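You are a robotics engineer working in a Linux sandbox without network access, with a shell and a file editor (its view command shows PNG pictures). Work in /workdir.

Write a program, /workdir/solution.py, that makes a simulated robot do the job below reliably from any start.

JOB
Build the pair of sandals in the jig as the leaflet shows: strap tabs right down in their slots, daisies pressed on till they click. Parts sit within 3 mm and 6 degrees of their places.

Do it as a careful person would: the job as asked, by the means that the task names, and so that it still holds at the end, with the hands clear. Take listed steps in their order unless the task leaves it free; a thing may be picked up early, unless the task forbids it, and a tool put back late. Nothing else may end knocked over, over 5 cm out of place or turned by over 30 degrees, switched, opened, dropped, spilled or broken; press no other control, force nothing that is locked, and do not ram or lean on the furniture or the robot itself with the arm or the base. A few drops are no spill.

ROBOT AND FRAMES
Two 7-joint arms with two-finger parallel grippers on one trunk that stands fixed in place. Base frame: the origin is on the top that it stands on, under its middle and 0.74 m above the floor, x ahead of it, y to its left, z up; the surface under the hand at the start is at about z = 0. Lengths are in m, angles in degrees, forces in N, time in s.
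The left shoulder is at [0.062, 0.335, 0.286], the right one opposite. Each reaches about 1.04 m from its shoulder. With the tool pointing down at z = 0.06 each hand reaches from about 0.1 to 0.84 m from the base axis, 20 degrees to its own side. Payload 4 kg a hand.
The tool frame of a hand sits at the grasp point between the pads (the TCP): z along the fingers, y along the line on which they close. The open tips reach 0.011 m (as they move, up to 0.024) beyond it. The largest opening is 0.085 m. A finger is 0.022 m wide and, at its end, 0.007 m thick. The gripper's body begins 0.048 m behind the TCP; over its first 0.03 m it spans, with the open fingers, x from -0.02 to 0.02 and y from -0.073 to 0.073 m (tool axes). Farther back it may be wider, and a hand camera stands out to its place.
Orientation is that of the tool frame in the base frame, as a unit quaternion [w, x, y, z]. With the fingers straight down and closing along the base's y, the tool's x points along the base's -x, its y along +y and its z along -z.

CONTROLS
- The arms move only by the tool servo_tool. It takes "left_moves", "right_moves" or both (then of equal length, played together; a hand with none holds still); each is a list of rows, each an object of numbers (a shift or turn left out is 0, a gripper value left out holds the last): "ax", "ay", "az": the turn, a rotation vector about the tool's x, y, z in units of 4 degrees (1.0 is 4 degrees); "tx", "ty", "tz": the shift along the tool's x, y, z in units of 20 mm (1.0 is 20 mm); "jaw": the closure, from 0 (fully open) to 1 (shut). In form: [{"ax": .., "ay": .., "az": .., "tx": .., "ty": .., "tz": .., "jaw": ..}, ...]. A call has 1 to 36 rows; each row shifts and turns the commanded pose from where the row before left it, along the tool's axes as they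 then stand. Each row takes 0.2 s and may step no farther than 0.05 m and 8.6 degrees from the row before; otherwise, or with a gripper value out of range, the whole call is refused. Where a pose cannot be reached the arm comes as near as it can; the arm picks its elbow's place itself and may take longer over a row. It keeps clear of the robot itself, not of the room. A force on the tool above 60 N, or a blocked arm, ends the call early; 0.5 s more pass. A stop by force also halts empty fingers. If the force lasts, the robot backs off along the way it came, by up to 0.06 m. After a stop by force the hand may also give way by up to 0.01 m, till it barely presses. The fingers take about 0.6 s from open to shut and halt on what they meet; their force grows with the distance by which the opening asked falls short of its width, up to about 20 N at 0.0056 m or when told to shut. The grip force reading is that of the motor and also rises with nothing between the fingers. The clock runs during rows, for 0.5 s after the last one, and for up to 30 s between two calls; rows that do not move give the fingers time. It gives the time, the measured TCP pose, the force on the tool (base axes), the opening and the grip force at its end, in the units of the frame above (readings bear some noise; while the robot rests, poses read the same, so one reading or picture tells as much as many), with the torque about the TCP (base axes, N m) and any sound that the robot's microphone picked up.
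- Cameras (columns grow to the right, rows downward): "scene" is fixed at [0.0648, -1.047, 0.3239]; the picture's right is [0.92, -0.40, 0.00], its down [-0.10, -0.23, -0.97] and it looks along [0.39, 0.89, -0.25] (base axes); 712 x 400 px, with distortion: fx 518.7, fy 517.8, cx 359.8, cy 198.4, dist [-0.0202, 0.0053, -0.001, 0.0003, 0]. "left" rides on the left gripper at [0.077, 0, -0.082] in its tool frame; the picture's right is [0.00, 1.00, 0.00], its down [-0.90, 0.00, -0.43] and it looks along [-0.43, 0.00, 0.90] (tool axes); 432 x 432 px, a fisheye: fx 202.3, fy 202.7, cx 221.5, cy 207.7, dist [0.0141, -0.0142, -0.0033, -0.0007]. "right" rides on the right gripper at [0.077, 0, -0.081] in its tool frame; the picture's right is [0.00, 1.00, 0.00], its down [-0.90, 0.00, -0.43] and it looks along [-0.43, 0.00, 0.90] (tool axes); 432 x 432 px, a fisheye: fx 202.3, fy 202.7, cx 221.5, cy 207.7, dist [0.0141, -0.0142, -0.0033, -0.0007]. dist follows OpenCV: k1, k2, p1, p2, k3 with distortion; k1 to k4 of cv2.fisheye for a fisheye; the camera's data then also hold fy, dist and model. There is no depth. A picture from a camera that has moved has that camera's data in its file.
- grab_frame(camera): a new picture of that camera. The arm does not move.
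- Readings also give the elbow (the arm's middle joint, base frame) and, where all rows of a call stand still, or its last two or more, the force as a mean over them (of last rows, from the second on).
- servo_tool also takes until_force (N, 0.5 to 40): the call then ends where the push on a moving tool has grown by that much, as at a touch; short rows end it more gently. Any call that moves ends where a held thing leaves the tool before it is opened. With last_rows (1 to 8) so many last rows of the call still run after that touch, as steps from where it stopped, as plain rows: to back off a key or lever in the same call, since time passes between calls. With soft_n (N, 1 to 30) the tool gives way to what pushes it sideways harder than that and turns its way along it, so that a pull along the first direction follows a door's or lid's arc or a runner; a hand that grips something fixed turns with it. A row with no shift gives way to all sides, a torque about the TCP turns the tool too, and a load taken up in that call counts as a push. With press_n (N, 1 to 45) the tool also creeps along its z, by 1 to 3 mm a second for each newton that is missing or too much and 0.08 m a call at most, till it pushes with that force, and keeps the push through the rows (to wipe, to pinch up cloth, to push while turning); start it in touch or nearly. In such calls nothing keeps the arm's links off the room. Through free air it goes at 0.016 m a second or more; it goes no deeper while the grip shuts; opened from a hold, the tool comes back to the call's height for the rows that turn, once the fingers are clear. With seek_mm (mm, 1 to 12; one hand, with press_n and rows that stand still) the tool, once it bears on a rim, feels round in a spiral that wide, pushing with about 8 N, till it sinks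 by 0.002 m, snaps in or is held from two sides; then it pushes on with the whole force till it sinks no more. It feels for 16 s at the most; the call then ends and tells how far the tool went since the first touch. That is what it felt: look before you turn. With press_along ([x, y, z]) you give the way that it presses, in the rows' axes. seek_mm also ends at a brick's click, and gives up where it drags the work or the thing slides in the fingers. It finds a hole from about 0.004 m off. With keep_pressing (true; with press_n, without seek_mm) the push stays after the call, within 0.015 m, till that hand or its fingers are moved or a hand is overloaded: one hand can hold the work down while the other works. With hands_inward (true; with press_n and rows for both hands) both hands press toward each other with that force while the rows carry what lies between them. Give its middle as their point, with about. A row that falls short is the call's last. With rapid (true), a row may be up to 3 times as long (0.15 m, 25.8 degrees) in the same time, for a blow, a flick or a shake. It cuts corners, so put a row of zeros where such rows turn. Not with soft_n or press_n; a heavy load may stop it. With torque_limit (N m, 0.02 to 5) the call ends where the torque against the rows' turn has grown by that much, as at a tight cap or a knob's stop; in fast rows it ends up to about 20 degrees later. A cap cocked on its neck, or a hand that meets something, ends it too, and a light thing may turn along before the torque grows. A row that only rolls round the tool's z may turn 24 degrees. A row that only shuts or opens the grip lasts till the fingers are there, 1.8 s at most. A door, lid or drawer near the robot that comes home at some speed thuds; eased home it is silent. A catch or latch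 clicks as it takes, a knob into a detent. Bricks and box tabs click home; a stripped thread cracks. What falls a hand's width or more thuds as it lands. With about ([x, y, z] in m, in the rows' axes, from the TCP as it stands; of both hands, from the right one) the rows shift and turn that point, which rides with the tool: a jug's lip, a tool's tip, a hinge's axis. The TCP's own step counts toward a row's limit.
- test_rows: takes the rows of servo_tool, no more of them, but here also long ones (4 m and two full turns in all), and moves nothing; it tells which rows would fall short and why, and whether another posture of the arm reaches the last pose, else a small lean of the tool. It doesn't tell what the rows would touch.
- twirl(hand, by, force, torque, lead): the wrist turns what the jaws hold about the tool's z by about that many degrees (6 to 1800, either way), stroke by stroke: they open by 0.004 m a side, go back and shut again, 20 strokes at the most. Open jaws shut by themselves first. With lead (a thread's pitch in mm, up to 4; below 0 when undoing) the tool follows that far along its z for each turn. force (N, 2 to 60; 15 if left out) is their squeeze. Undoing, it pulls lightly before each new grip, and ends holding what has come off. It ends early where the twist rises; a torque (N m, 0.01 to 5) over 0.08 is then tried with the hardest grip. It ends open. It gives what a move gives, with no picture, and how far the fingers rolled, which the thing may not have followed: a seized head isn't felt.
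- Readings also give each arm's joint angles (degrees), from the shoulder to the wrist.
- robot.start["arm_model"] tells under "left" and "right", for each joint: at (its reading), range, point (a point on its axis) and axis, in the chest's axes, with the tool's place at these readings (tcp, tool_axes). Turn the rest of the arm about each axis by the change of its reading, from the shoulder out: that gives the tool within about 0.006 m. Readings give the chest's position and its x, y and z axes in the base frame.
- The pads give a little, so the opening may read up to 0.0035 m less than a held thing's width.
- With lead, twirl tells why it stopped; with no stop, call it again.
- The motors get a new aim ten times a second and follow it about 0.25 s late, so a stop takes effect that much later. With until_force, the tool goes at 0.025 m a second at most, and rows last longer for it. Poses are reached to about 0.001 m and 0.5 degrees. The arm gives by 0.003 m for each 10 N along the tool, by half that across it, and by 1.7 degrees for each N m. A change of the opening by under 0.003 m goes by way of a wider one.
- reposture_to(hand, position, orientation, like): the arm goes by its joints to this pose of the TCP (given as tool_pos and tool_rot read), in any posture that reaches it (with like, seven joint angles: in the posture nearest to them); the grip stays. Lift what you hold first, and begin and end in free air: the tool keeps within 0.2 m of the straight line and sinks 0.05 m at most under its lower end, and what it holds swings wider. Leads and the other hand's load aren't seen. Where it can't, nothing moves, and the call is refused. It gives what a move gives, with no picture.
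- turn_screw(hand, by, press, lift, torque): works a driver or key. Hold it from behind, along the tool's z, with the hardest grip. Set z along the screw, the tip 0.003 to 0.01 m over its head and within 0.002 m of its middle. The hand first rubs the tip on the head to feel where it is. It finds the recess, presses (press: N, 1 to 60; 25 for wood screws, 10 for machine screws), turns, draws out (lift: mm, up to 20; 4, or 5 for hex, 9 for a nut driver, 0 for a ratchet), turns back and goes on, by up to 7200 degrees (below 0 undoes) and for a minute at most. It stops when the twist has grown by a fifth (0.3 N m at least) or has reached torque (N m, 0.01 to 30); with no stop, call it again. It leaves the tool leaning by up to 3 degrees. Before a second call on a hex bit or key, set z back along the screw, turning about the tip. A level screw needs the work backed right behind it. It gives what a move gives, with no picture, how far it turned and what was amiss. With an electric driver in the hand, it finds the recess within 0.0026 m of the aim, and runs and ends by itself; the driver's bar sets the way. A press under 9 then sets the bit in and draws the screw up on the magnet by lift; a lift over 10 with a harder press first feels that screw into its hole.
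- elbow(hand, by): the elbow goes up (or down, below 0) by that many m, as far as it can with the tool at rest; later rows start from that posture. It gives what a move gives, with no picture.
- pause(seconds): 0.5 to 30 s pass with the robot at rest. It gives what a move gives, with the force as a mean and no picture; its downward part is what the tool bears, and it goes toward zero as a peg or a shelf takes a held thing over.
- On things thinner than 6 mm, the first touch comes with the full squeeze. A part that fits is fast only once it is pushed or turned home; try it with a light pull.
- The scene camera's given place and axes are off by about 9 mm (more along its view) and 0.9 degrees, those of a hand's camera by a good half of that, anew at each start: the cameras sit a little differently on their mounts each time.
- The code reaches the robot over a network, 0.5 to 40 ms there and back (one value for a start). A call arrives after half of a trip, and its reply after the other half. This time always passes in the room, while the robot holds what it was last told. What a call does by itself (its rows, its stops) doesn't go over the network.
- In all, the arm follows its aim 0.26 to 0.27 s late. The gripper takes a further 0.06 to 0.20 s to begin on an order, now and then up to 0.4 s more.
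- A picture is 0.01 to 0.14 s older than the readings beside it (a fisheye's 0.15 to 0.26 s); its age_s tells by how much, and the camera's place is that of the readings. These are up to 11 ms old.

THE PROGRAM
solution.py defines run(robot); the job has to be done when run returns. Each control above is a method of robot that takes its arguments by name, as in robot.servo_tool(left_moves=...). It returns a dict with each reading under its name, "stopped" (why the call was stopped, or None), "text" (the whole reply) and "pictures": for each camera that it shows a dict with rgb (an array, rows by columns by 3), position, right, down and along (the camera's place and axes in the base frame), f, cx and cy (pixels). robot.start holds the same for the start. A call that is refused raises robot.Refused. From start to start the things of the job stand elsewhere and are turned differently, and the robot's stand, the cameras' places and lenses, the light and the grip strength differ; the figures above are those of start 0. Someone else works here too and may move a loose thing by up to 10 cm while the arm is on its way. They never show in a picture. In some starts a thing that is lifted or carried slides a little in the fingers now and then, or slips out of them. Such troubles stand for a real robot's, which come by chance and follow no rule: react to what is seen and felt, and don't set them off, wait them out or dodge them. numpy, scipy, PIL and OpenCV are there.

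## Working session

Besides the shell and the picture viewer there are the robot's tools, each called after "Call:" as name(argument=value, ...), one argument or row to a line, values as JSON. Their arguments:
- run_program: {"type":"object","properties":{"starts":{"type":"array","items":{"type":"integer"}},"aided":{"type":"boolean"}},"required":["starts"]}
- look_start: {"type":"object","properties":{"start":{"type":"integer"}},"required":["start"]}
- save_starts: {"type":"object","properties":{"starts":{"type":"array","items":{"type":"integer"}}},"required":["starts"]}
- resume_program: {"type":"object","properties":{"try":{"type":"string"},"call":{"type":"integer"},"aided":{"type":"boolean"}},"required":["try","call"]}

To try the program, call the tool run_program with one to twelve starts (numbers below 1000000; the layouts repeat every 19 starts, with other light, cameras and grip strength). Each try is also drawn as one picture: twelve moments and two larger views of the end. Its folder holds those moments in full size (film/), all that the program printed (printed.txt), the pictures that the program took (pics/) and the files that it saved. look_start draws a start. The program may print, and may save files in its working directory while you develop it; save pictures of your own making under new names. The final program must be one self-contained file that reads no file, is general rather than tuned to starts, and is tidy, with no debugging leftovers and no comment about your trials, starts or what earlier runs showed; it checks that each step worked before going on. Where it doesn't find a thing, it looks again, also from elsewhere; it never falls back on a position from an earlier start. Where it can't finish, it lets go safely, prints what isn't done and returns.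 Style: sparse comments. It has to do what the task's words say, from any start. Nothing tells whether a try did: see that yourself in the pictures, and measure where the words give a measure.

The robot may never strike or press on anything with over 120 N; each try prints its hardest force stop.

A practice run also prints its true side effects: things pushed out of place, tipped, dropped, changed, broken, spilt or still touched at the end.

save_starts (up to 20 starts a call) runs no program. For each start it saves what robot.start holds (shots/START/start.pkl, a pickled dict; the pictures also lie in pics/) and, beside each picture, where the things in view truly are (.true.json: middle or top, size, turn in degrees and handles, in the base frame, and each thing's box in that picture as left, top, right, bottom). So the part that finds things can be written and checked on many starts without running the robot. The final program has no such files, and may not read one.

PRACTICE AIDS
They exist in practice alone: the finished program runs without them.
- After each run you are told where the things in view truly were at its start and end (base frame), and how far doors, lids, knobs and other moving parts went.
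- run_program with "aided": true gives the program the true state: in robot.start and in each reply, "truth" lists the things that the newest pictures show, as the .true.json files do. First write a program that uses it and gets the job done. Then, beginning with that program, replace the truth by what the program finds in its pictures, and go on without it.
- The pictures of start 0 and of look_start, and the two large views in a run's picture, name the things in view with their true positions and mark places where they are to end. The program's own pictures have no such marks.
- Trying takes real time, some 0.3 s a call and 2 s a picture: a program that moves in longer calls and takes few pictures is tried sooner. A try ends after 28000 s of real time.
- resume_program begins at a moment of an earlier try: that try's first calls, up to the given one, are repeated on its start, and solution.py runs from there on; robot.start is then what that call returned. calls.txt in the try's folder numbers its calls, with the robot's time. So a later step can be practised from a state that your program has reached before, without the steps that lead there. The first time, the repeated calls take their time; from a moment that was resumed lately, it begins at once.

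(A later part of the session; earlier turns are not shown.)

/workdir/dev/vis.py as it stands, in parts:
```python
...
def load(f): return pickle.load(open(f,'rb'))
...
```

Call:
run_program(
  starts=[209,210,212,215,218,221,222,227],
)

```text
start 209: the program ran to its end; ended at 888 s after 615 calls; force stops 0; side effects: none; picture: runs/041_start209/film.png
truly, at the start (base frame, m): sandal jig middle [0.286, -0.11, 0.019], turned -90.0 degrees; left rubber sole middle [0.28, 0.228, 0.023], turned 98.0 degrees; left cork platform middle [0.294, 0.074, 0.017], turned -90.0 degrees; left footbed middle [0.28, 0.338, 0.014], turned -91.0 degrees; toe strap middle [0.521, 0.297, 0.026], turned 75.0 degrees; instep strap middle [0.541, 0.153, 0.031], turned 75.0 degrees; right rubber sole middle [0.294, -0.294, 0.023], turned -90.0 degrees; right cork platform middle [0.303, -0.553, 0.017], turned -99.0 degrees; right footbed middle [0.223, -0.402, 0.014], turned -89.0 degrees; toe strap middle [0.455, -0.378, 0.035], turned 142.0 degrees; instep strap middle [0.525, -0.489, 0.01], turned 110.0 degrees; daisy middle [0.456, 0.169, 0.014], turned 64.0 degrees; daisy middle [0.447, -0.056, 0.014], turned -49.0 degrees; sandal leaflet middle [0.594, -0.11, 0.133], turned -90.0 degrees; sandal board middle [0.324, -0.11, 0.013], turned -90.0 degrees
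truly, at the end (base frame, m): sandal jig middle [0.286, -0.11, 0.019], turned -90.0 degrees; left rubber sole middle [0.289, -0.055, 0.035], turned -89.0 degrees; left cork platform middle [0.288, -0.055, 0.037], turned -89.0 degrees; left footbed middle [0.289, -0.055, 0.05], turned -89.0 degrees; toe strap middle [0.329, -0.053, 0.066], turned 91.0 degrees; instep strap middle [0.276, -0.051, 0.071], turned -89.0 degrees; right rubber sole middle [0.29, -0.164, 0.035], turned -90.0 degrees; right cork platform middle [0.29, -0.164, 0.037], turned -90.0 degrees; right footbed middle [0.29, -0.164, 0.05], turned -90.0 degrees; toe strap middle [0.33, -0.164, 0.066], turned 90.0 degrees; instep strap middle [0.277, -0.168, 0.071], turned 89.0 degrees; daisy middle [0.329, -0.053, 0.092], turned 91.0 degrees; daisy middle [0.33, -0.164, 0.092], turned 180.0 degrees
Trying again: the sole slipped out of the fingers.
Trying again: the footbed slipped out of the fingers.
Both sandals are built.

start 210: the program ran to its end; ended at 878 s after 591 calls; force stops 0; side effects: none; picture: runs/041_start210/film.png
truly, at the start (base frame, m): sandal jig middle [0.336, -0.01, 0.019], turned -90.0 degrees; left rubber sole middle [0.344, 0.279, 0.023], turned -90.0 degrees; left cork platform middle [0.344, 0.174, 0.017], turned -90.0 degrees; left footbed middle [0.336, 0.436, 0.014], turned 71.0 degrees; toe strap middle [0.601, 0.358, 0.026], turned 94.0 degrees; instep strap middle [0.66, 0.221, 0.031], turned 168.0 degrees; right rubber sole middle [0.344, -0.194, 0.023], turned -90.0 degrees; right cork platform middle [0.311, -0.463, 0.017], turned -135.0 degrees; right footbed middle [0.344, -0.299, 0.014], turned -90.0 degrees; toe strap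 middle [0.509, -0.23, 0.037], turned -90.0 degrees; instep strap middle [0.594, -0.386, 0.031], turned -47.0 degrees; daisy middle [0.515, 0.027, 0.014], turned -111.0 degrees; daisy middle [0.619, -0.279, 0.005], turned -74.0 degrees; sandal board middle [0.374, -0.01, 0.013], turned -90.0 degrees; sandal leaflet middle [0.644, -0.01, 0.133], turned -90.0 degrees
truly, at the end (base frame, m): sandal jig middle [0.336, -0.01, 0.019], turned -90.0 degrees; left rubber sole middle [0.34, 0.045, 0.035], turned -89.0 degrees; left cork platform middle [0.34, 0.046, 0.037], turned -89.0 degrees; left footbed middle [0.34, 0.046, 0.05], turned -89.0 degrees; toe strap middle [0.381, 0.047, 0.066], turned 91.0 degrees; instep strap middle [0.328, 0.05, 0.071], turned 91.0 degrees; right rubber sole middle [0.34, -0.065, 0.035], turned -90.0 degrees; right cork platform middle [0.34, -0.065, 0.037], turned -90.0 degrees; right footbed middle [0.34, -0.065, 0.05], turned -90.0 degrees; toe strap middle [0.38, -0.066, 0.066], turned -90.0 degrees; instep strap middle [0.329, -0.07, 0.071], turned -90.0 degrees; daisy middle [0.381, 0.047, 0.092], turned 46.0 degrees; daisy middle [0.38, -0.066, 0.092], turned 0.0 degrees; cube heel middle [0.441, 0.39, -0.18], turned -98.0 degrees
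Both sandals are built.

start 212: the program ran to its end; ended at 902 s after 676 calls; force stops 0; side effects: none; picture: runs/041_start212/film.png
truly, at the start (base frame, m): sandal jig middle [0.336, -0.06, 0.019], turned -90.0 degrees; left rubber sole middle [0.344, 0.229, 0.023], turned -90.0 degrees; left cork platform middle [0.344, 0.124, 0.017], turned -90.0 degrees; left footbed middle [0.352, 0.414, 0.012], turned -28.0 degrees; toe strap middle [0.508, 0.395, 0.03], turned 86.0 degrees; instep strap middle [0.488, 0.202, 0.04], turned -130.0 degrees; right rubber sole middle [0.344, -0.244, 0.023], turned -90.0 degrees; right cork platform middle [0.394, -0.519, 0.016], turned -26.0 degrees; right footbed middle [0.248, -0.408, 0.014], turned -3.0 degrees; toe strap middle [0.496, -0.198, 0.035], turned 132.0 degrees; instep strap middle [0.572, -0.428, 0.01], turned -91.0 degrees; daisy middle [0.579, 0.248, 0.005], turned -158.0 degrees; daisy middle [0.683, -0.388, 0.005], turned -159.0 degrees; sandal leaflet middle [0.647, -0.033, 0.133], turned -90.0 degrees; sandal board middle [0.374, -0.06, 0.013], turned -90.0 degrees
truly, at the end (base frame, m): sandal jig middle [0.336, -0.06, 0.019], turned -90.0 degrees; left rubber sole middle [0.34, -0.004, 0.035], turned -90.0 degrees; left cork platform middle [0.34, -0.004, 0.037], turned -90.0 degrees; left footbed middle [0.34, -0.004, 0.05], turned -90.0 degrees; toe strap middle [0.38, -0.003, 0.066], turned 89.0 degrees; instep strap middle [0.328, 0.001, 0.071], turned -90.0 degrees; right rubber sole middle [0.34, -0.115, 0.035], turned -90.0 degrees; right cork platform middle [0.339, -0.115, 0.037], turned -90.0 degrees; right footbed middle [0.339, -0.115, 0.05],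 turned -90.0 degrees; toe strap middle [0.379, -0.116, 0.066], turned 90.0 degrees; instep strap middle [0.327, -0.12, 0.071], turned 90.0 degrees; daisy middle [0.38, -0.003, 0.092], turned 44.0 degrees; daisy middle [0.379, -0.116, 0.092], turned -1.0 degrees; drum heel middle [0.441, -0.46, -0.175], turned -87.0 degrees; prism heel middle [0.541, -0.46, -0.165], turned -95.0 degrees
Trying again: the instep strap does not go home.
Both sandals are built.

start 215: the program ran to its end; ended at 728 s after 537 calls; force stops 0; side effects: none; picture: runs/041_start215/film.png
truly, at the start (base frame, m): sandal jig middle [0.336, -0.21, 0.019], turned -90.0 degrees; left rubber sole middle [0.344, 0.079, 0.023], turned -90.0 degrees; left cork platform middle [0.31, -0.028, 0.017], turned 93.0 degrees; left footbed middle [0.344, 0.231, 0.014], turned -76.0 degrees; toe strap middle [0.509, 0.13, 0.037], turned -90.0 degrees; instep strap middle [0.509, 0.01, 0.042], turned -90.0 degrees; right rubber sole middle [0.344, -0.394, 0.023], turned -90.0 degrees; right cork platform middle [0.251, -0.697, 0.013], turned -119.0 degrees; right footbed middle [0.286, -0.517, 0.014], turned -110.0 degrees; toe strap middle [0.572, -0.47, 0.026], turned 45.0 degrees; instep strap middle [0.472, -0.59, 0.04], turned 71.0 degrees; daisy middle [0.697, 0.079, 0.005], turned 150.0 degrees; daisy middle [0.509, -0.25, 0.014], turned -11.0 degrees; sandal leaflet middle [0.649, -0.208, 0.133], turned -91.0 degrees; sandal board middle [0.374, -0.21, 0.013], turned -90.0 degrees
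truly, at the end (base frame, m): sandal jig middle [0.336, -0.21, 0.019], turned -90.0 degrees; left rubber sole middle [0.34, -0.155, 0.035], turned -90.0 degrees; left cork platform middle [0.34, -0.155, 0.037], turned -90.0 degrees; left footbed middle [0.34, -0.155, 0.05], turned -90.0 degrees; toe strap middle [0.379, -0.154, 0.066], turned -90.0 degrees; instep strap middle [0.327, -0.15, 0.071], turned -89.0 degrees; right rubber sole middle [0.34, -0.266, 0.035], turned -90.0 degrees; right cork platform middle [0.34, -0.266, 0.037], turned -90.0 degrees; right footbed middle [0.34, -0.266, 0.05], turned -90.0 degrees; toe strap middle [0.38, -0.266, 0.066], turned 90.0 degrees; instep strap middle [0.327, -0.271, 0.071], turned 90.0 degrees; daisy middle [0.379, -0.154, 0.092], turned 134.0 degrees; daisy middle [0.38, -0.266, 0.092], turned -45.0 degrees; sandal board middle [0.374, -0.21, 0.013], turned -90.0 degrees; sandal leaflet middle [0.649, -0.208, 0.133], turned -91.0 degrees
Both sandals are built.

start 218: the program ran to its end; ended at 822 s after 595 calls; force stops 0; side effects: none; picture: runs/041_start218/film.png
truly, at the start (base frame, m): sandal jig middle [0.336, -0.11, 0.019], turned -90.0 degrees; left rubber sole middle [0.344, 0.179, 0.023], turned -90.0 degrees; left cork platform middle [0.344, 0.074, 0.017], turned -90.0 degrees; left footbed middle [0.426, 0.362, 0.012], turned -165.0 degrees; toe strap middle [0.519, 0.194, 0.03], turned -7.0 degrees; instep strap middle [0.519, 0.02, 0.019], turned 50.0 degrees; right rubber sole middle [0.344, -0.294, 0.023], turned -90.0 degrees; right cork platform middle [0.317, -0.598, 0.013], turned -103.0 degrees; right footbed middle [0.331, -0.473, 0.014], turned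 91.0 degrees; toe strap middle [0.489, -0.255, 0.035], turned 88.0 degrees; instep strap middle [0.443, -0.416, 0.019], turned 105.0 degrees; daisy middle [0.498, -0.029, 0.014], turned -44.0 degrees; daisy middle [0.487, -0.563, 0.013], turned -46.0 degrees; sandal leaflet middle [0.644, -0.11, 0.133], turned -90.0 degrees; sandal board middle [0.374, -0.11, 0.013], turned -90.0 degrees
truly, at the end (base frame, m): sandal jig middle [0.336, -0.11, 0.019], turned -90.0 degrees; left rubber sole middle [0.339, -0.054, 0.035], turned -89.0 degrees; left cork platform middle [0.339, -0.054, 0.037], turned -89.0 degrees; left footbed middle [0.339, -0.055, 0.05], turned -89.0 degrees; toe strap middle [0.379, -0.053, 0.066], turned 91.0 degrees; instep strap middle [0.327, -0.05, 0.071], turned -89.0 degrees; right rubber sole middle [0.339, -0.166, 0.035], turned -90.0 degrees; right cork platform middle [0.339, -0.167, 0.037], turned -90.0 degrees; right footbed middle [0.339, -0.167, 0.05], turned -90.0 degrees; toe strap middle [0.379, -0.168, 0.066], turned 90.0 degrees; instep strap middle [0.327, -0.172, 0.071], turned 90.0 degrees; daisy middle [0.379, -0.053, 0.092], turned 2.0 degrees; daisy middle [0.379, -0.168, 0.092], turned 45.0 degrees
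Trying again: the sole is no longer where it was.
Both sandals are built.

start 221: the program ran to its end; ended at 845 s after 587 calls; force stops 0; side effects: none; picture: runs/041_start221/film.png
truly, at the start (base frame, m): sandal jig middle [0.241, -0.097, 0.019], turned 88.0 degrees; left rubber sole middle [0.294, 0.179, 0.023], turned -90.0 degrees; left cork platform middle [0.294, 0.074, 0.017], turned -90.0 degrees; left footbed middle [0.267, 0.377, 0.011], turned 147.0 degrees; toe strap middle [0.551, 0.246, 0.014], turned 140.0 degrees; instep strap middle [0.459, 0.11, 0.042], turned -90.0 degrees; right rubber sole middle [0.294, -0.294, 0.023], turned -90.0 degrees; right cork platform middle [0.405, -0.537, 0.017], turned 100.0 degrees; right footbed middle [0.294, -0.399, 0.014], turned -90.0 degrees; toe strap middle [0.459, -0.33, 0.037], turned -90.0 degrees; instep strap middle [0.549, -0.452, 0.031], turned 48.0 degrees; daisy middle [0.553, 0.141, 0.005], turned 27.0 degrees; daisy middle [0.423, 0.013, 0.014], turned 96.0 degrees; sandal leaflet middle [0.594, -0.11, 0.133], turned -90.0 degrees; sandal board middle [0.324, -0.11, 0.013], turned -90.0 degrees
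truly, at the end (base frame, m): sandal jig middle [0.241, -0.097, 0.019], turned 88.0 degrees; left rubber sole middle [0.236, -0.153, 0.035], turned 87.0 degrees; left cork platform middle [0.237, -0.153, 0.037], turned 87.0 degrees; left footbed middle [0.237, -0.153, 0.05], turned 87.0 degrees; toe strap middle [0.2, -0.04, 0.066], turned 88.0 degrees; instep strap middle [0.253, -0.038, 0.071], turned -92.0 degrees; right rubber sole middle [0.241, -0.043, 0.035], turned 88.0 degrees; right cork platform middle [0.24, -0.043, 0.037], turned 88.0 degrees; right footbed middle [0.24, -0.043, 0.05], turned 88.0 degrees; toe strap middle [0.197, -0.152, 0.066], turned 87.0 degrees; instep strap middle [0.249, -0.158, 0.071], turned 87.0 degrees; daisy middle [0.2, -0.04, 0.092], turned -47.0 degrees; daisy middle [0.197, -0.152, 0.092], turned 88.0 degrees
Both sandals are built.

start 222: the program ran to its end; ended at 731 s after 527 calls; force stops 0; side effects: none; picture: runs/041_start222/film.png
truly, at the start (base frame, m): sandal jig middle [0.294, -0.149, 0.019], turned -1.0 degrees; left rubber sole middle [0.344, 0.129, 0.023], turned -90.0 degrees; left cork platform middle [0.344, 0.024, 0.017], turned -90.0 degrees; left footbed middle [0.347, 0.315, 0.012], turned 7.0 degrees; toe strap middle [0.518, 0.152, 0.03], turned 12.0 degrees; instep strap middle [0.509, 0.06, 0.042], turned -90.0 degrees; right rubber sole middle [0.344, -0.344, 0.023], turned -90.0 degrees; right cork platform middle [0.255, -0.567, 0.017], turned 81.0 degrees; right footbed middle [0.344, -0.449, 0.014], turned -90.0 degrees; toe strap middle [0.509, -0.38, 0.037], turned -90.0 degrees; instep strap middle [0.475, -0.57, 0.04], turned 87.0 degrees;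 daisy middle [0.623, 0.147, 0.005], turned -63.0 degrees; daisy middle [0.576, -0.47, 0.005], turned 18.0 degrees; sandal board middle [0.374, -0.16, 0.013], turned -90.0 degrees; sandal leaflet middle [0.648, -0.186, 0.133], turned -91.0 degrees
truly, at the end (base frame, m): sandal jig middle [0.294, -0.149, 0.019], turned -1.0 degrees; left rubber sole middle [0.239, -0.145, 0.035], turned -1.0 degrees; left cork platform middle [0.239, -0.145, 0.037], turned -1.0 degrees; left footbed middle [0.239, -0.145, 0.05], turned -1.0 degrees; toe strap middle [0.239, -0.105, 0.066], turned -1.0 degrees; instep strap middle [0.234, -0.157, 0.071], turned 179.0 degrees; right rubber sole middle [0.35, -0.147, 0.035], turned -2.0 degrees; right cork platform middle [0.351, -0.147, 0.037], turned -2.0 degrees; right footbed middle [0.351, -0.147, 0.05], turned -2.0 degrees; toe strap middle [0.353, -0.108, 0.066], turned -1.0 degrees; instep strap middle [0.355, -0.16, 0.071], turned 178.0 degrees; daisy middle [0.239, -0.105, 0.092], turned -92.0 degrees; daisy middle [0.353, -0.108, 0.092], turned 133.0 degrees; sandal board middle [0.374, -0.16, 0.013], turned -90.0 degrees; sandal leaflet middle [0.648, -0.186, 0.133], turned -91.0 degrees
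Both sandals are built.

start 227: the program ran to its end; ended at 820 s after 601 calls; force stops 0; side effects: none; picture: runs/041_start227/film.png
truly, at the start (base frame, m): sandal jig middle [0.336, -0.01, 0.019], turned -90.0 degrees; left rubber sole middle [0.344, 0.279, 0.023], turned -90.0 degrees; left cork platform middle [0.359, 0.171, 0.017], turned -88.0 degrees; left footbed middle [0.335, 0.453, 0.012], turned 52.0 degrees; toe strap middle [0.478, 0.431, 0.03], turned 68.0 degrees; instep strap middle [0.581, 0.233, 0.031], turned 25.0 degrees; right rubber sole middle [0.344, -0.194, 0.023], turned -90.0 degrees; right cork platform middle [0.315, -0.453, 0.017], turned -87.0 degrees; right footbed middle [0.304, -0.321, 0.014], turned -68.0 degrees; toe strap middle [0.509, -0.23, 0.037], turned -90.0 degrees; instep strap middle [0.649, -0.368, 0.031], turned 151.0 degrees; daisy middle [0.499, 0.078, 0.014], turned -51.0 degrees; daisy middle [0.505, -0.44, 0.014], turned 78.0 degrees; sandal leaflet middle [0.644, -0.01, 0.133], turned -90.0 degrees; sandal board middle [0.374, -0.01, 0.013], turned -90.0 degrees
truly, at the end (base frame, m): sandal jig middle [0.336, -0.01, 0.019], turned -90.0 degrees; left rubber sole middle [0.34, 0.045, 0.035], turned -90.0 degrees; left cork platform middle [0.34, 0.045, 0.037], turned -90.0 degrees; left footbed middle [0.34, 0.045, 0.05], turned -90.0 degrees; toe strap middle [0.38, 0.044, 0.066], turned 90.0 degrees; instep strap middle [0.328, 0.05, 0.071], turned 90.0 degrees; right rubber sole middle [0.34, -0.066, 0.035], turned -90.0 degrees; right cork platform middle [0.339, -0.066, 0.037], turned -90.0 degrees; right footbed middle [0.339, -0.066, 0.05], turned -90.0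 degrees; toe strap middle [0.379, -0.067, 0.066], turned -90.0 degrees; instep strap middle [0.327, -0.071, 0.071], turned 90.0 degrees; daisy middle [0.38, 0.044, 0.092], turned -1.0 degrees; daisy middle [0.379, -0.067, 0.092], turned 135.0 degrees
Trying again: the fingers cannot get round the sole.
Trying again: the instep strap slipped out of the fingers.
Both sandals are built.
```

```bash
cd /workdir; python3 - <<'E'
import glob,json,os
for f in sorted(glob.glob('runs/041_start212/pics/*.json'))[-75:]:
    p=json.load(open(f)); print(os.path.basename(f)[:5],[round(v*1000) for v in p['position']],end=' | ')
E
```

```text
387_r [452, -111, 220] | 390_r [352, -27, 210] | 396_l [558, 180, 190] | 399_l [470, 274, 192] | 403_l [548, 154, 208] | 406_l [547, 152, 140] | 409_l [546, 153, 165] | 412_l [403, 2, 207] | 417_l [406, 4, 188] | 426_l [401, 12, 224] | 429_l [321, -92, 214] | 434_r [640, -484, 206] | 437_r [548, -355, 206] | 442_r [693, -429, 155] | 445_r [676, -430, 86] | 448_r [677, -430, 111] | 451_r [364, -248, 117] | 458_r [418, -251, 209] | 461_r [454, -407, 214] | 466_r [378, -282, 195] | 469_r [405, -325, 146] | 472_r [406, -325, 170] | 479_r [453, -122, 125] | 484_r [454, -120, 109] | 491_r [452, -120, 131] | 495_r [455, -121, 112] | 502_r [452, -119, 134] | 506_r [453, -120, 114] | 513_r [451, -120, 156] | 518_r [454, -119, 113] | 525_r [451, -121, 134] | 529_r [451, -119, 117] | 536_r [450, -121, 153] | 540_r [453, -120, 110] | 547_r [453, -121, 134] | 551_r [451, -121, 117] | 559_r [452, -120, 131] | 563_r [454, -122, 112] | 571_r [478, -302, 89] | 579_r [483, -96, 350] | 582_r [276, 53, 326] | 586_r [404, -278, 328] | 593_r [412, -50, 220] | 596_r [450, -175, 209] | 599_r [428, -290, 194] | 602_r [345, -392, 182] | 606_r [435, -298, 210] | 609_r [434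, -299, 140] | 612_r [436, -298, 164] | 615_r [405, -115, 204] | 620_r [405, -120, 191] | 629_r [401, -110, 224] | 632_r [295, -34, 215] | 637_l [593, 337, 193] | 640_l [563, 158, 193] | 644_l [578, 324, 177] | 648_l [577, 326, 107] | 651_l [576, 324, 132] | 654_l [400, -46, 220] | 658_l [411, -77, 203] | 666_l [397, -74, 244] | 669_l [400, 57, 250] | 674_r [687, -386, 216] | 677_r [603, -499, 162] | 681_r [597, -466, 153] | 685_r [610, -456, 87] | 688_r [611, -457, 112] | 691_r [471, -78, 201] | 695_r [471, -78, 184] | 703_r [440, -75, 246] | 706_r [313, -50, 234] | 711_l [431, -57, 218] | 714_l [301, -51, 210] | 720_r [438, -74, 217] | 723_r [314, -52, 211] | 
```

```bash
cd /workdir && python3 - <<'E'
from PIL import Image
fs=['runs/041_start212/pics/%d_right.png'%n for n in (442,448,451,461,472,479,484,529)]
W=Image.new('RGB',(432*4,432*2))
for i,f in enumerate(fs): W.paste(Image.open(f),(432*(i%4),432*(i//4)))
W.save('v/a.png')
E
cat src/50_plan.py | sed -n 1,100p; grep -n "def plan_move" -B62 -A50 src/50_plan.py | cut -d- -f2- | tail -95
```

```text
# ---------------------------------------------------------------- grasps and clear ways

# Only a firm grasp will do for pressing a part home.
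Grasp = namedtuple("Grasp", "tool width opening cost firm")
# Where the foot's sides run nearly parallel: x, y, yaw, width and cost.
ACROSS_FOOT = [(-27, 4.1, 2, 57, 0), (-50, 2.9, 2, 58, 1.5), (42, 0, -11, 74.5, 4),
               (-66, 2.6, 0, 57.5, 5), (58, -4.5, -14, 73.5, 6)]
# Yaw from a petal, width, cost and the steepest pitch.
ACROSS_DAISY = [(22.5, 27, 0, 60), (0, 28.4, 1.5, 30), (11, 28, 2, 15), (-11, 28, 2, 15)]
HAND_CORNERS = np.array([(0.1, 0, -0.08, 1), (-0.057, 0, -0.08, 1)])


class HemmedIn(Setback):
    """No grasp of a part is free."""


def make_grasps(tip, attitude, width, cost, firm=True):
    """Grasps with the finger tips' middle at `tip` (mm), the camera on either side."""
    tool = shift(*np.multiply(tip, MM)) @ attitude @ DOWN @ shift(z=-tip_reach(width * MM))
    openings = [(min(WIDEST, (width + play) * MM), extra) for play, extra in ((18, 0), (8, 0.6))]
    return [Grasp(tool @ turn("z", flip), width * MM, opening, cost + extra, firm)
            for flip in (0, 180) for opening, extra in openings]


def flat_grasps(x, y, yaw, width, pitches, cost=0.0):
    grasps = []
    for pitch in pitches:
        rise = 11 * np.sin(pitch * DEG)
        tip = transform(turn("z", yaw), (-np.clip(rise, -6, 6), 0, 1.3 + abs(rise))) + (x, y, 0)
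        grasps += make_grasps(tip, turn("z", yaw) @ turn("y", pitch), width, cost + abs(pitch) / 12)
    return grasps


def strap_grasps(kind):
    """Across the legs, coming from any side."""
    half = STRAPS[kind]["width"] / 2
    width, height = 2 * shape_of(kind).most[1] / MM, STRAPS[kind]["widest"]
    grasps = []
    for pitch in range(-165, 181, 15):
        attitude = turn("y", pitch)
        tip, *corners = transform(attitude, [(0, 0, -10), (11, 0, -10), (-11, 0, -10)]) + (0, 0, height)
        if abs(pitch) <= 15:
            tip[2] += max(0, TAB_LENGTH + 1.5 - min(corner[2] for corner in corners))
        elif abs(pitch) < 165:
            way = -np.sign(pitch)
            tip[0] -= way * max(0, max(way * corner[0] for corner in corners) - half + 1.5)
        grasps += make_grasps(tip, attitude, width, 0.7 * bool(pitch))
        for skew in (12, -12):
            axis, wider = ("x", 1) if abs(abs(pitch) - 90) <= 30 else ("z", 3)
            grasps += make_grasps(tip, turn(axis, skew) @ attitude, width + wider, 3.5)
    return grasps


def band_grasps(kind):
    """Across the band's edges, at the crown or at a leg."""
    strap, grasps = STRAPS[kind], []
    leg, crown = shape_of(kind).most[1] / MM - 1, strap["arch"][-1][1]
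    places = {0: (0, 0, crown), 90: (0, leg, strap["widest"]), -90: (0, -leg, strap["widest"])}
    for (outward, place), slant in product(places.items(), range(-60, 61, 15)):
        attitude = turn("z", 90) @ turn("y", outward + slant)
        tip = transform(attitude, (0, 0, -10)) + place
        grasps += make_grasps(tip, attitude, strap["width"], 4, firm=False)
    return grasps


def pinch_grasps(kind):
    """With one finger inside the arch and one outside."""
    arch, grasps = np.array(STRAPS[kind]["arch"]), []
    for i, leg, edge, pitch in product(range(1, 5), (1, -1), (90, -90), (0, 25, -25, 45, -45)):
        (y, z), (dy, dz) = arch[i], arch[i + 1] - arch[i - 1]
        attitude = turn("x", leg * np.arctan2(-dy, dz) / DEG) @ turn("y", edge + pitch)
        grasps += make_grasps((0, leg * y, z), attitude, 4, 5, firm=False)[::2]
    strap = Thing(kind, np.eye(4))
    return [grasp for grasp in grasps if all(
        strap.gap(body, 3 * MM) > 2.5 * MM for body in hand_things(grasp.tool, grasp.opening))]


def layer_grasps(side):
    """Across the foot; for one that lies aslant, also with one finger deeper than the other."""
    grasps = []
    for (x, y, yaw, width, cost), roll in product(ACROSS_FOOT, (0, 12, -12)):
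        hinge = shift(x * MM, (y * side + np.sign(roll) * width / 2) * MM) @ turn("z", yaw * side)
        rolled = hinge @ turn("x", roll) @ inverse(hinge)
        pitches = range(-30, 31, 10)
        for grasp in flat_grasps(x, y * side, yaw * side, width, pitches, cost + abs(roll) / 4):
            grasps.append(grasp._replace(tool=rolled @ grasp.tool, firm=abs(x) <= 50 and not roll))
    return grasps


def daisy_grasps():
    """From either face, with that face in the camera's view."""
    grasps = []
    for petal, (yaw, width, cost, steepest) in product(range(0, 180, 45), ACROSS_DAISY):
        grasps += flat_grasps(0, 0, petal + yaw, width, range(-steepest, steepest + 1, 15), cost)
    grasps = [grasp for grasp in grasps if angle_between((grasp.tool @ CAMERA)[:3, 3], UP) < 60]
    return grasps + [grasp._replace(tool=FACE_DOWN @ grasp.tool, firm=False) for grasp in grasps]


        spots = [spot for spot in grid if min(self.board.shape.most[:2] - np.abs(spot)) > 0.06]
        spots = transform(self.board.pose, at_height(spots, THICKNESS["board"] * MM))
        rooms = np.minimum(cKDTree(points[:, :2]).query(spots[:, :2])[0] - part.shape.radius, 0.04)
        kept = []
        for i in np.argsort(-rooms - 0.1 * spots[:, 0]):
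            alone = all(np.linalg.norm(spots[i] - spots[j]) > 0.07 for j in kept)
            if alone and rooms[i] > -0.045 * abs(part.side):
                kept.append(i)
        return [(spots[i], rooms[i]) for i in kept[:8]]

    def resting_poses(self, part):
        """Poses in which the part may be put down for a while, with what each costs."""
        overturned = lean(part.pose) > 100
        attitudes = [np.eye(4), turn("y", 180)] if overturned else [np.eye(4)]
        if part.kind in STRAPS:
            attitudes += [turn("y", 90), turn("y", -90)]
        if part.kind == "daisy" and overturned:
            attitudes += [turn("y", 90) @ turn("z", 22.5 + yaw) for yaw in range(0, 360, 45)]
        for attitude, (spot, room) in product(attitudes, self.free_spots(part)):
            pose = attitude @ shift(*-part.shape.middle)
            pose = shift(z=-transform(pose, part.shape.skin)[:, 2].min()) @ pose
            for yaw in range(0, 360, 20):
                yield 8 - room / 0.02 + lean(pose) / 90, shift(*spot) @ turn("z", yaw) @ pose

    def is_vacant(self, part, pose):
        body = Body(part.shape, pose)
        return (self.board.gap(Body(part.shape, shift(z=5 * MM) @ pose), 5 * MM) > 4 * MM
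                and all(thing.gap(body, 0.012) > 0.01 for thing in self.on_board(part)))


def cheapest_steps(costs, dues):
    """The (pose, hold) pairs that lead from pose 0 to a pose without a due, at the least cost."""
    lying = np.where(dues == 0, 0, np.inf)
    for _ in range(6):
        held = (costs + lying[:, None]).min(0)
        lying = np.minimum(lying, (costs + held).min(1) + dues)
    steps, pose = [], 0
    while dues[pose] and np.isfinite(costs[pose] + held).any():
        hold = np.argmin(costs[pose] + held)
        steps += [(pose, hold), (np.argmin(costs[:, hold] + lying), hold)]
        pose = steps[-1][0]
    return steps


215:def plan_move(scene, arms, part, goals, failed=(), extra=()):
    """The arm and grasp to take the part with, and the goal or stop on the way to carry it to."""
    dues, poses = zip((np.inf, part.pose), *((0, goal) for goal in goals), *scene.resting_poses(part))
    holds, stack = list(product(arms, [*grasps_for(part.kind, part.side), *extra])), np.array(poses)
    costs = np.full((len(poses), len(holds)), np.inf, np.float32)
    for i, (arm, grasp) in enumerate(holds):
        tools = stack @ grasp.tool
        usable = (lean(tools) > 110) & ((tools[:, 2] @ HAND_CORNERS.T).min(1) > 0)
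        usable[1:1 + len(goals)] &= grasp.firm and not arm.dazzled
        repeats = sum(0.5 + 2 * np.exp(-(apart(grasp.tool, other.tool)[1] / 18) ** 2)
                      for hand, other in failed if hand is arm)
        costs[usable, i] = arm.effort(tools[usable]) + (grasp.cost + repeats + arms.index(arm)) / 2
    checked = set()
    while steps := cheapest_steps(costs, np.array(dues)):
        if checked.issuperset(steps):
            log("plan", *["%s%.0f/%.0f(%.1f)" % (holds[h][0].name[0], lean(poses[p]), 180 - lean(poses[p] @ holds[h][1].tool), costs[p, h]) for p, h in steps], len(checked))  #dbg
            pose, hold = steps[1]
            return *holds[hold], poses[pose]
        for pose, hold in set(steps) - checked:
            costs[pose, hold] += scene.tightness(part, poses[pose], holds[hold][1])
            if pose > len(goals) and not scene.is_vacant(part, poses[pose]):
                costs[pose] = np.inf
        checked.update(steps)
    raise HemmedIn(f"the hands cannot get at the {part.kind}")


def skewed_grasps(scene, arms, part):
    """Grasps a little off the usual ones that just fit in where the part lies."""
    def reached(grasp, slack):
        tool = part.pose @ grasp.tool
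        return any(np.isfinite(arm.strain(tool, slack)) for arm in arms)

    def fits(grasp):
        hand = hand_things(part.pose @ grasp.tool, grasp.opening)
        return (scene.tool_for(part, part.pose, grasp) is not None
                and all(part.gap(body, 2 * MM) > MM for body in hand))

    usual = [grasp for grasp in grasps_for(part.kind, part.side) if reached(grasp, 2)]
    random = np.random.default_rng(0)
    for most, grasp in zip(np.linspace(6, 20, 8000), cycle(usual)):
        angles, pads = random.uniform(-most, most, 3), shift(z=tip_reach(grasp.width) - 5 * MM)
        tool = grasp.tool @ pads @ make_pose(rotation_matrix(angles * DEG), 0) @ inverse(pads)
        skewed = grasp._replace(tool=tool, cost=grasp.cost + np.linalg.norm(angles) / 2, firm=False)
        if reached(skewed, 0) and fits(skewed):
            yield skewed


def open_ways(scene, arms, part):
    """Level shifts of the part that nothing blocks, with the share of grasps that each leaves free."""
    def room(way):
        return scene.room(Body(part.shape, shift(*way + 3 * MM * UP) @ part.pose), MM, part)
```

View /workdir/v/a.png

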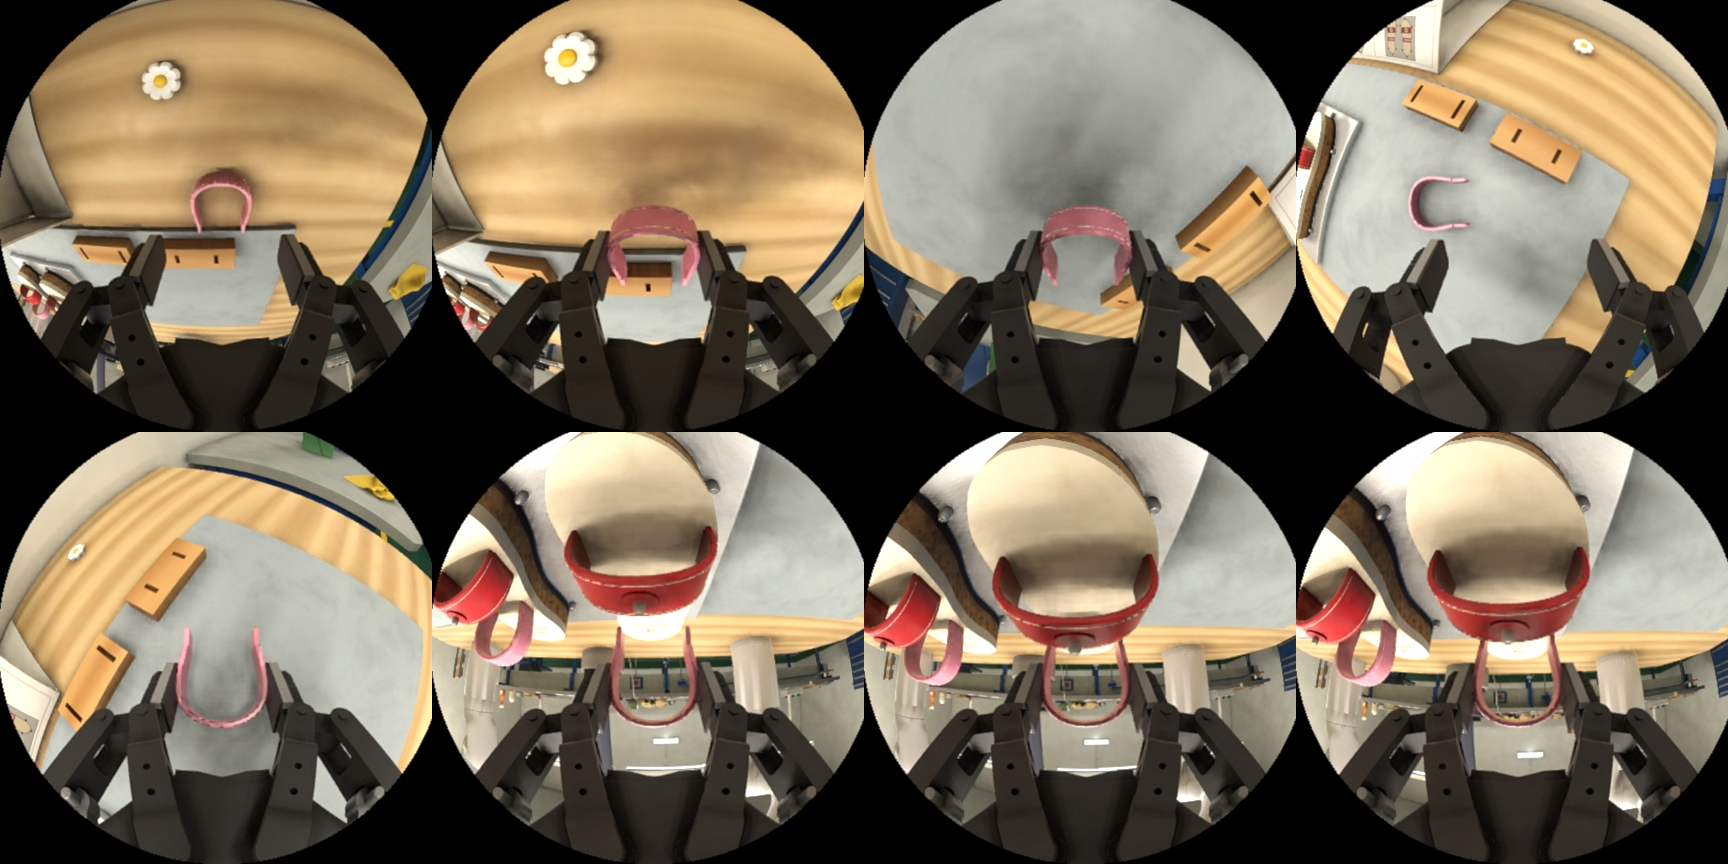

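Call:
run_program(
  starts=[211,213,214,216,217,219],
)

```text
start 211: the program ran to its end; ended at 1096 s after 797 calls; force stops 0; side effects: none; picture: runs/042_start211/film.png
truly, at the start (base frame, m): sandal jig middle [0.286, -0.11, 0.019], turned -90.0 degrees; left rubber sole middle [0.294, 0.179, 0.023], turned -90.0 degrees; left cork platform middle [0.294, 0.074, 0.017], turned -90.0 degrees; left footbed middle [0.27, 0.333, 0.014], turned 109.0 degrees; toe strap middle [0.511, 0.262, 0.026], turned 78.0 degrees; instep strap middle [0.459, 0.11, 0.042], turned -90.0 degrees; right rubber sole middle [0.294, -0.294, 0.023], turned -90.0 degrees; right cork platform middle [0.388, -0.57, 0.016], turned -73.0 degrees; right footbed middle [0.224, -0.398, 0.014], turned 89.0 degrees; toe strap middle [0.511, -0.369, 0.03], turned -136.0 degrees; instep strap middle [0.366, -0.432, 0.04], turned 162.0 degrees; daisy middle [0.461, -0.043, 0.014], turned 140.0 degrees; daisy middle [0.426, -0.324, 0.014], turned 89.0 degrees; sandal leaflet middle [0.594, -0.11, 0.133], turned -90.0 degrees; sandal board middle [0.324, -0.11, 0.013], turned -90.0 degrees
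truly, at the end (base frame, m): sandal jig middle [0.286, -0.11, 0.019], turned -90.0 degrees; left rubber sole middle [0.289, -0.055, 0.035], turned -89.0 degrees; left cork platform middle [0.289, -0.055, 0.037], turned -89.0 degrees; left footbed middle [0.29, -0.055, 0.05], turned -89.0 degrees; toe strap middle [0.33, -0.054, 0.066], turned 91.0 degrees; instep strap middle [0.278, -0.051, 0.071], turned -88.0 degrees; right rubber sole middle [0.29, -0.166, 0.035], turned -90.0 degrees; right cork platform middle [0.291, -0.165, 0.037], turned -90.0 degrees; right footbed middle [0.291, -0.165, 0.05], turned -90.0 degrees; toe strap middle [0.331, -0.165, 0.066], turned -90.0 degrees; instep strap middle [0.279, -0.17, 0.071], turned -90.0 degrees; daisy middle [0.33, -0.054, 0.092], turned -134.0 degrees; daisy middle [0.331, -0.165, 0.092], turned 133.0 degrees
Trying again: the fingers cannot get round the cork.
Trying again: the footbed slipped out of the fingers.
Trying again: the footbed slipped out of the fingers.
Trying again: the toe strap does not go home.
Trying again: the instep strap slipped out of the fingers.
Both sandals are built.

start 213: the program ran to its end; ended at 738 s after 544 calls; force stops 0; side effects: none; picture: runs/042_start213/film.png
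truly, at the start (base frame, m): sandal jig middle [0.336, -0.01, 0.019], turned -90.0 degrees; left rubber sole middle [0.344, 0.279, 0.023], turned -90.0 degrees; left cork platform middle [0.344, 0.174, 0.017], turned -90.0 degrees; left footbed middle [0.369, 0.474, 0.011], turned -32.0 degrees; toe strap middle [0.66, 0.343, 0.014], turned -71.0 degrees; instep strap middle [0.474, 0.197, 0.04], turned -82.0 degrees; right rubber sole middle [0.344, -0.194, 0.023], turned -90.0 degrees; right cork platform middle [0.258, -0.439, 0.017], turned -117.0 degrees; right footbed middle [0.344, -0.299, 0.014], turned -90.0 degrees; toe strap middle [0.509, -0.23, 0.037], turned -90.0 degrees; instep strap middle [0.567, -0.409, 0.031], turned -164.0 degrees; daisy middle [0.608, 0.248, 0.005], turned 0.0 degrees; daisy middle [0.407, -0.387, 0.014], turned -68.0 degrees; sandal leaflet middle [0.644, -0.01, 0.133], turned -90.0 degrees; sandal board middle [0.374, -0.01, 0.013], turned -90.0 degrees
truly, at the end (base frame, m): sandal jig middle [0.336, -0.01, 0.019], turned -90.0 degrees; left rubber sole middle [0.339, 0.045, 0.035], turned -89.0 degrees; left cork platform middle [0.339, 0.045, 0.037], turned -89.0 degrees; left footbed middle [0.339, 0.045, 0.05], turned -89.0 degrees; toe strap middle [0.378, 0.046, 0.066], turned -89.0 degrees; instep strap middle [0.326, 0.049, 0.071], turned -89.0 degrees; right rubber sole middle [0.34, -0.066, 0.035], turned -90.0 degrees; right cork platform middle [0.34, -0.065, 0.037], turned -90.0 degrees; right footbed middle [0.34, -0.065, 0.05], turned -90.0 degrees; toe strap middle [0.38, -0.065, 0.066], turned -90.0 degrees; instep strap middle [0.328, -0.07, 0.071], turned -89.0 degrees; daisy middle [0.378,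 0.046, 0.092], turned -90.0 degrees; daisy middle [0.38, -0.065, 0.092], turned -45.0 degrees
Both sandals are built.

start 214: the program ran to its end; ended at 724 s after 527 calls; force stops 0; side effects: none; picture: runs/042_start214/film.png
truly, at the start (base frame, m): sandal jig middle [0.336, -0.16, 0.019], turned -90.0 degrees; left rubber sole middle [0.243, 0.135, 0.023], turned 97.0 degrees; left cork platform middle [0.344, 0.024, 0.017], turned -90.0 degrees; left footbed middle [0.448, 0.297, 0.012], turned 105.0 degrees; toe strap middle [0.55, 0.148, 0.03], turned 48.0 degrees; instep strap middle [0.455, 0.101, 0.04], turned -30.0 degrees; right rubber sole middle [0.344, -0.344, 0.023], turned -90.0 degrees; right cork platform middle [0.28, -0.626, 0.015], turned 107.0 degrees; right footbed middle [0.344, -0.449, 0.014], turned -90.0 degrees; toe strap middle [0.501, -0.427, 0.035], turned -14.0 degrees; instep strap middle [0.42, -0.537, 0.04], turned -116.0 degrees; daisy middle [0.425, 0.179, 0.014], turned 138.0 degrees; daisy middle [0.51, -0.189, 0.014], turned -151.0 degrees; sandal leaflet middle [0.644, -0.16, 0.133], turned -90.0 degrees; sandal board middle [0.374, -0.16, 0.013], turned -90.0 degrees
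truly, at the end (base frame, m): sandal jig middle [0.336, -0.16, 0.019], turned -90.0 degrees; left rubber sole middle [0.34, -0.105, 0.035], turned -90.0 degrees; left cork platform middle [0.34, -0.105, 0.037], turned -89.0 degrees; left footbed middle [0.34, -0.105, 0.05], turned -90.0 degrees; toe strap middle [0.381, -0.104, 0.066], turned 91.0 degrees; instep strap middle [0.328, -0.1, 0.071], turned 91.0 degrees; right rubber sole middle [0.34, -0.216, 0.035], turned -90.0 degrees; right cork platform middle [0.34, -0.216, 0.037], turned -90.0 degrees; right footbed middle [0.34, -0.216, 0.05], turned -90.0 degrees; toe strap middle [0.38, -0.216, 0.066], turned -90.0 degrees; instep strap middle [0.328, -0.221, 0.071], turned -90.0 degrees; daisy middle [0.381, -0.104, 0.092], turned 90.0 degrees; daisy middle [0.38, -0.216, 0.092], turned 92.0 degrees; sandal board middle [0.374, -0.16, 0.013], turned -90.0 degrees; sandal leaflet middle [0.644, -0.16, 0.133], turned -90.0 degrees
Both sandals are built.

start 216: the program ran to its end; ended at 672 s after 519 calls; force stops 0; side effects: none; picture: runs/042_start216/film.png
truly, at the start (base frame, m): sandal jig middle [0.336, -0.11, 0.019], turned -90.0 degrees; left rubber sole middle [0.344, 0.179, 0.023], turned -90.0 degrees; left cork platform middle [0.312, 0.059, 0.017], turned -91.0 degrees; left footbed middle [0.343, 0.342, 0.013], turned -67.0 degrees; toe strap middle [0.479, 0.285, 0.035], turned -95.0 degrees; instep strap middle [0.557, 0.147, 0.031], turned 107.0 degrees; right rubber sole middle [0.344, -0.294, 0.023], turned -90.0 degrees; right cork platform middle [0.267, -0.553, 0.017], turned 65.0 degrees; right footbed middle [0.246, -0.399, 0.014], turned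 -96.0 degrees; toe strap middle [0.557, -0.374, 0.026], turned -96.0 degrees; instep strap middle [0.47, -0.51, 0.04], turned 101.0 degrees; daisy middle [0.484, 0.003, 0.014], turned -155.0 degrees; daisy middle [0.434, -0.409, 0.014], turned -18.0 degrees; sandal leaflet middle [0.644, -0.11, 0.133], turned -90.0 degrees; sandal board middle [0.374, -0.11, 0.013], turned -90.0 degrees
truly, at the end (base frame, m): sandal jig middle [0.336, -0.11, 0.019], turned -90.0 degrees; left rubber sole middle [0.34, -0.054, 0.035], turned -89.0 degrees; left cork platform middle [0.34, -0.054, 0.037], turned -89.0 degrees; left footbed middle [0.34, -0.054, 0.05], turned -89.0 degrees; toe strap middle [0.381, -0.053, 0.066], turned -89.0 degrees; instep strap middle [0.328, -0.049, 0.071], turned 91.0 degrees; right rubber sole middle [0.34, -0.166, 0.035], turned -90.0 degrees; right cork platform middle [0.34, -0.166, 0.037], turned -90.0 degrees; right footbed middle [0.34, -0.166, 0.05], turned -90.0 degrees; toe strap middle [0.38, -0.166, 0.066], turned -90.0 degrees; instep strap middle [0.327, -0.17, 0.071], turned 90.0 degrees; daisy middle [0.381, -0.053, 0.092], turned 91.0 degrees; daisy middle [0.38, -0.166, 0.092], turned 0.0 degrees
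Both sandals are built.

start 217: the program ran to its end; ended at 774 s after 554 calls; force stops 0; side effects: none; picture: runs/042_start217/film.png
truly, at the start (base frame, m): sandal jig middle [0.286, -0.16, 0.019], turned -90.0 degrees; left rubber sole middle [0.294, 0.129, 0.023], turned -90.0 degrees; left cork platform middle [0.294, 0.024, 0.017], turned -90.0 degrees; left footbed middle [0.283, 0.302, 0.012], turned 74.0 degrees; toe strap middle [0.544, 0.191, 0.026], turned -120.0 degrees; instep strap middle [0.536, 0.104, 0.031], turned -48.0 degrees; right rubber sole middle [0.294, -0.344, 0.023], turned -90.0 degrees; right cork platform middle [0.321, -0.622, 0.015], turned -113.0 degrees; right footbed middle [0.326, -0.455, 0.014], turned -95.0 degrees; toe strap middle [0.459, -0.38, 0.037], turned -90.0 degrees; instep strap middle [0.519, -0.491, 0.01], turned -95.0 degrees; daisy middle [0.455, -0.005, 0.014], turned -141.0 degrees; daisy middle [0.534, -0.431, 0.005], turned -94.0 degrees; sandal leaflet middle [0.594, -0.16, 0.133], turned -90.0 degrees; sandal board middle [0.324, -0.16, 0.013], turned -90.0 degrees
truly, at the end (base frame, m): sandal jig middle [0.286, -0.16, 0.019], turned -90.0 degrees; left rubber sole middle [0.29, -0.104, 0.035], turned -90.0 degrees; left cork platform middle [0.29, -0.104, 0.037], turned -90.0 degrees; left footbed middle [0.29, -0.104, 0.05], turned -90.0 degrees; toe strap middle [0.33, -0.103, 0.066], turned -90.0 degrees; instep strap middle [0.278, -0.099, 0.071], turned -90.0 degrees; right rubber sole middle [0.289, -0.216, 0.035], turned -90.0 degrees; right cork platform middle [0.288, -0.216, 0.037], turned -90.0 degrees; right footbed middle [0.288, -0.216, 0.05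], turned -90.0 degrees; toe strap middle [0.328, -0.217, 0.066], turned -90.0 degrees; instep strap middle [0.277, -0.22, 0.071], turned 90.0 degrees; daisy middle [0.33, -0.103, 0.092], turned -136.0 degrees; daisy middle [0.328, -0.217, 0.092], turned 0.0 degrees; sandal leaflet middle [0.594, -0.16, 0.133], turned -90.0 degrees; sandal board middle [0.324, -0.16, 0.013], turned -90.0 degrees
Both sandals are built.

start 219: the program ran to its end; ended at 1081 s after 726 calls; force stops 0; side effects: none; picture: runs/042_start219/film.png
truly, at the start (base frame, m): sandal jig middle [0.336, -0.21, 0.019], turned -90.0 degrees; left rubber sole middle [0.344, 0.079, 0.023], turned -90.0 degrees; left cork platform middle [0.344, -0.026, 0.017], turned -90.0 degrees; left footbed middle [0.321, 0.2, 0.014], turned 101.0 degrees; toe strap middle [0.58, 0.242, 0.014], turned 121.0 degrees; instep strap middle [0.509, 0.01, 0.042], turned -90.0 degrees; right rubber sole middle [0.344, -0.394, 0.023], turned -90.0 degrees; right cork platform middle [0.287, -0.666, 0.016], turned -62.0 degrees; right footbed middle [0.344, -0.499, 0.014], turned -90.0 degrees; toe strap middle [0.509, -0.43, 0.037], turned -90.0 degrees; instep strap middle [0.492, -0.516, 0.04], turned 47.0 degrees; daisy middle [0.61, 0.17, 0.005], turned 176.0 degrees; daisy middle [0.484, -0.205, 0.014], turned -73.0 degrees; sandal board middle [0.374, -0.21, 0.013], turned -90.0 degrees; sandal leaflet middle [0.644, -0.21, 0.133], turned -90.0 degrees
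truly, at the end (base frame, m): sandal jig middle [0.336, -0.21, 0.019], turned -90.0 degrees; left rubber sole middle [0.339, -0.156, 0.035], turned -90.0 degrees; left cork platform middle [0.339, -0.156, 0.037], turned -90.0 degrees; left footbed middle [0.339, -0.156, 0.05], turned -90.0 degrees; toe strap middle [0.379, -0.156, 0.066], turned 90.0 degrees; instep strap middle [0.327, -0.152, 0.071], turned -91.0 degrees; right rubber sole middle [0.339, -0.267, 0.035], turned -90.0 degrees; right cork platform middle [0.339, -0.267, 0.037], turned -90.0 degrees; right footbed middle [0.338, -0.267, 0.05], turned -90.0 degrees; toe strap middle [0.378, -0.267, 0.066], turned -90.0 degrees; instep strap middle [0.326, -0.272, 0.071], turned 90.0 degrees; daisy middle [0.379, -0.156, 0.092], turned 135.0 degrees; daisy middle [0.378, -0.267, 0.092], turned -44.0 degrees; sandal board middle [0.374, -0.21, 0.013], turned -90.0 degrees; sandal leaflet middle [0.644, -0.21, 0.133], turned -90.0 degrees
Trying again: the toe strap slipped out of the fingers.
Trying again: the instep strap slipped out of the fingers.
Trying again: the right hand has no clear way.
Both sandals are built.
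```

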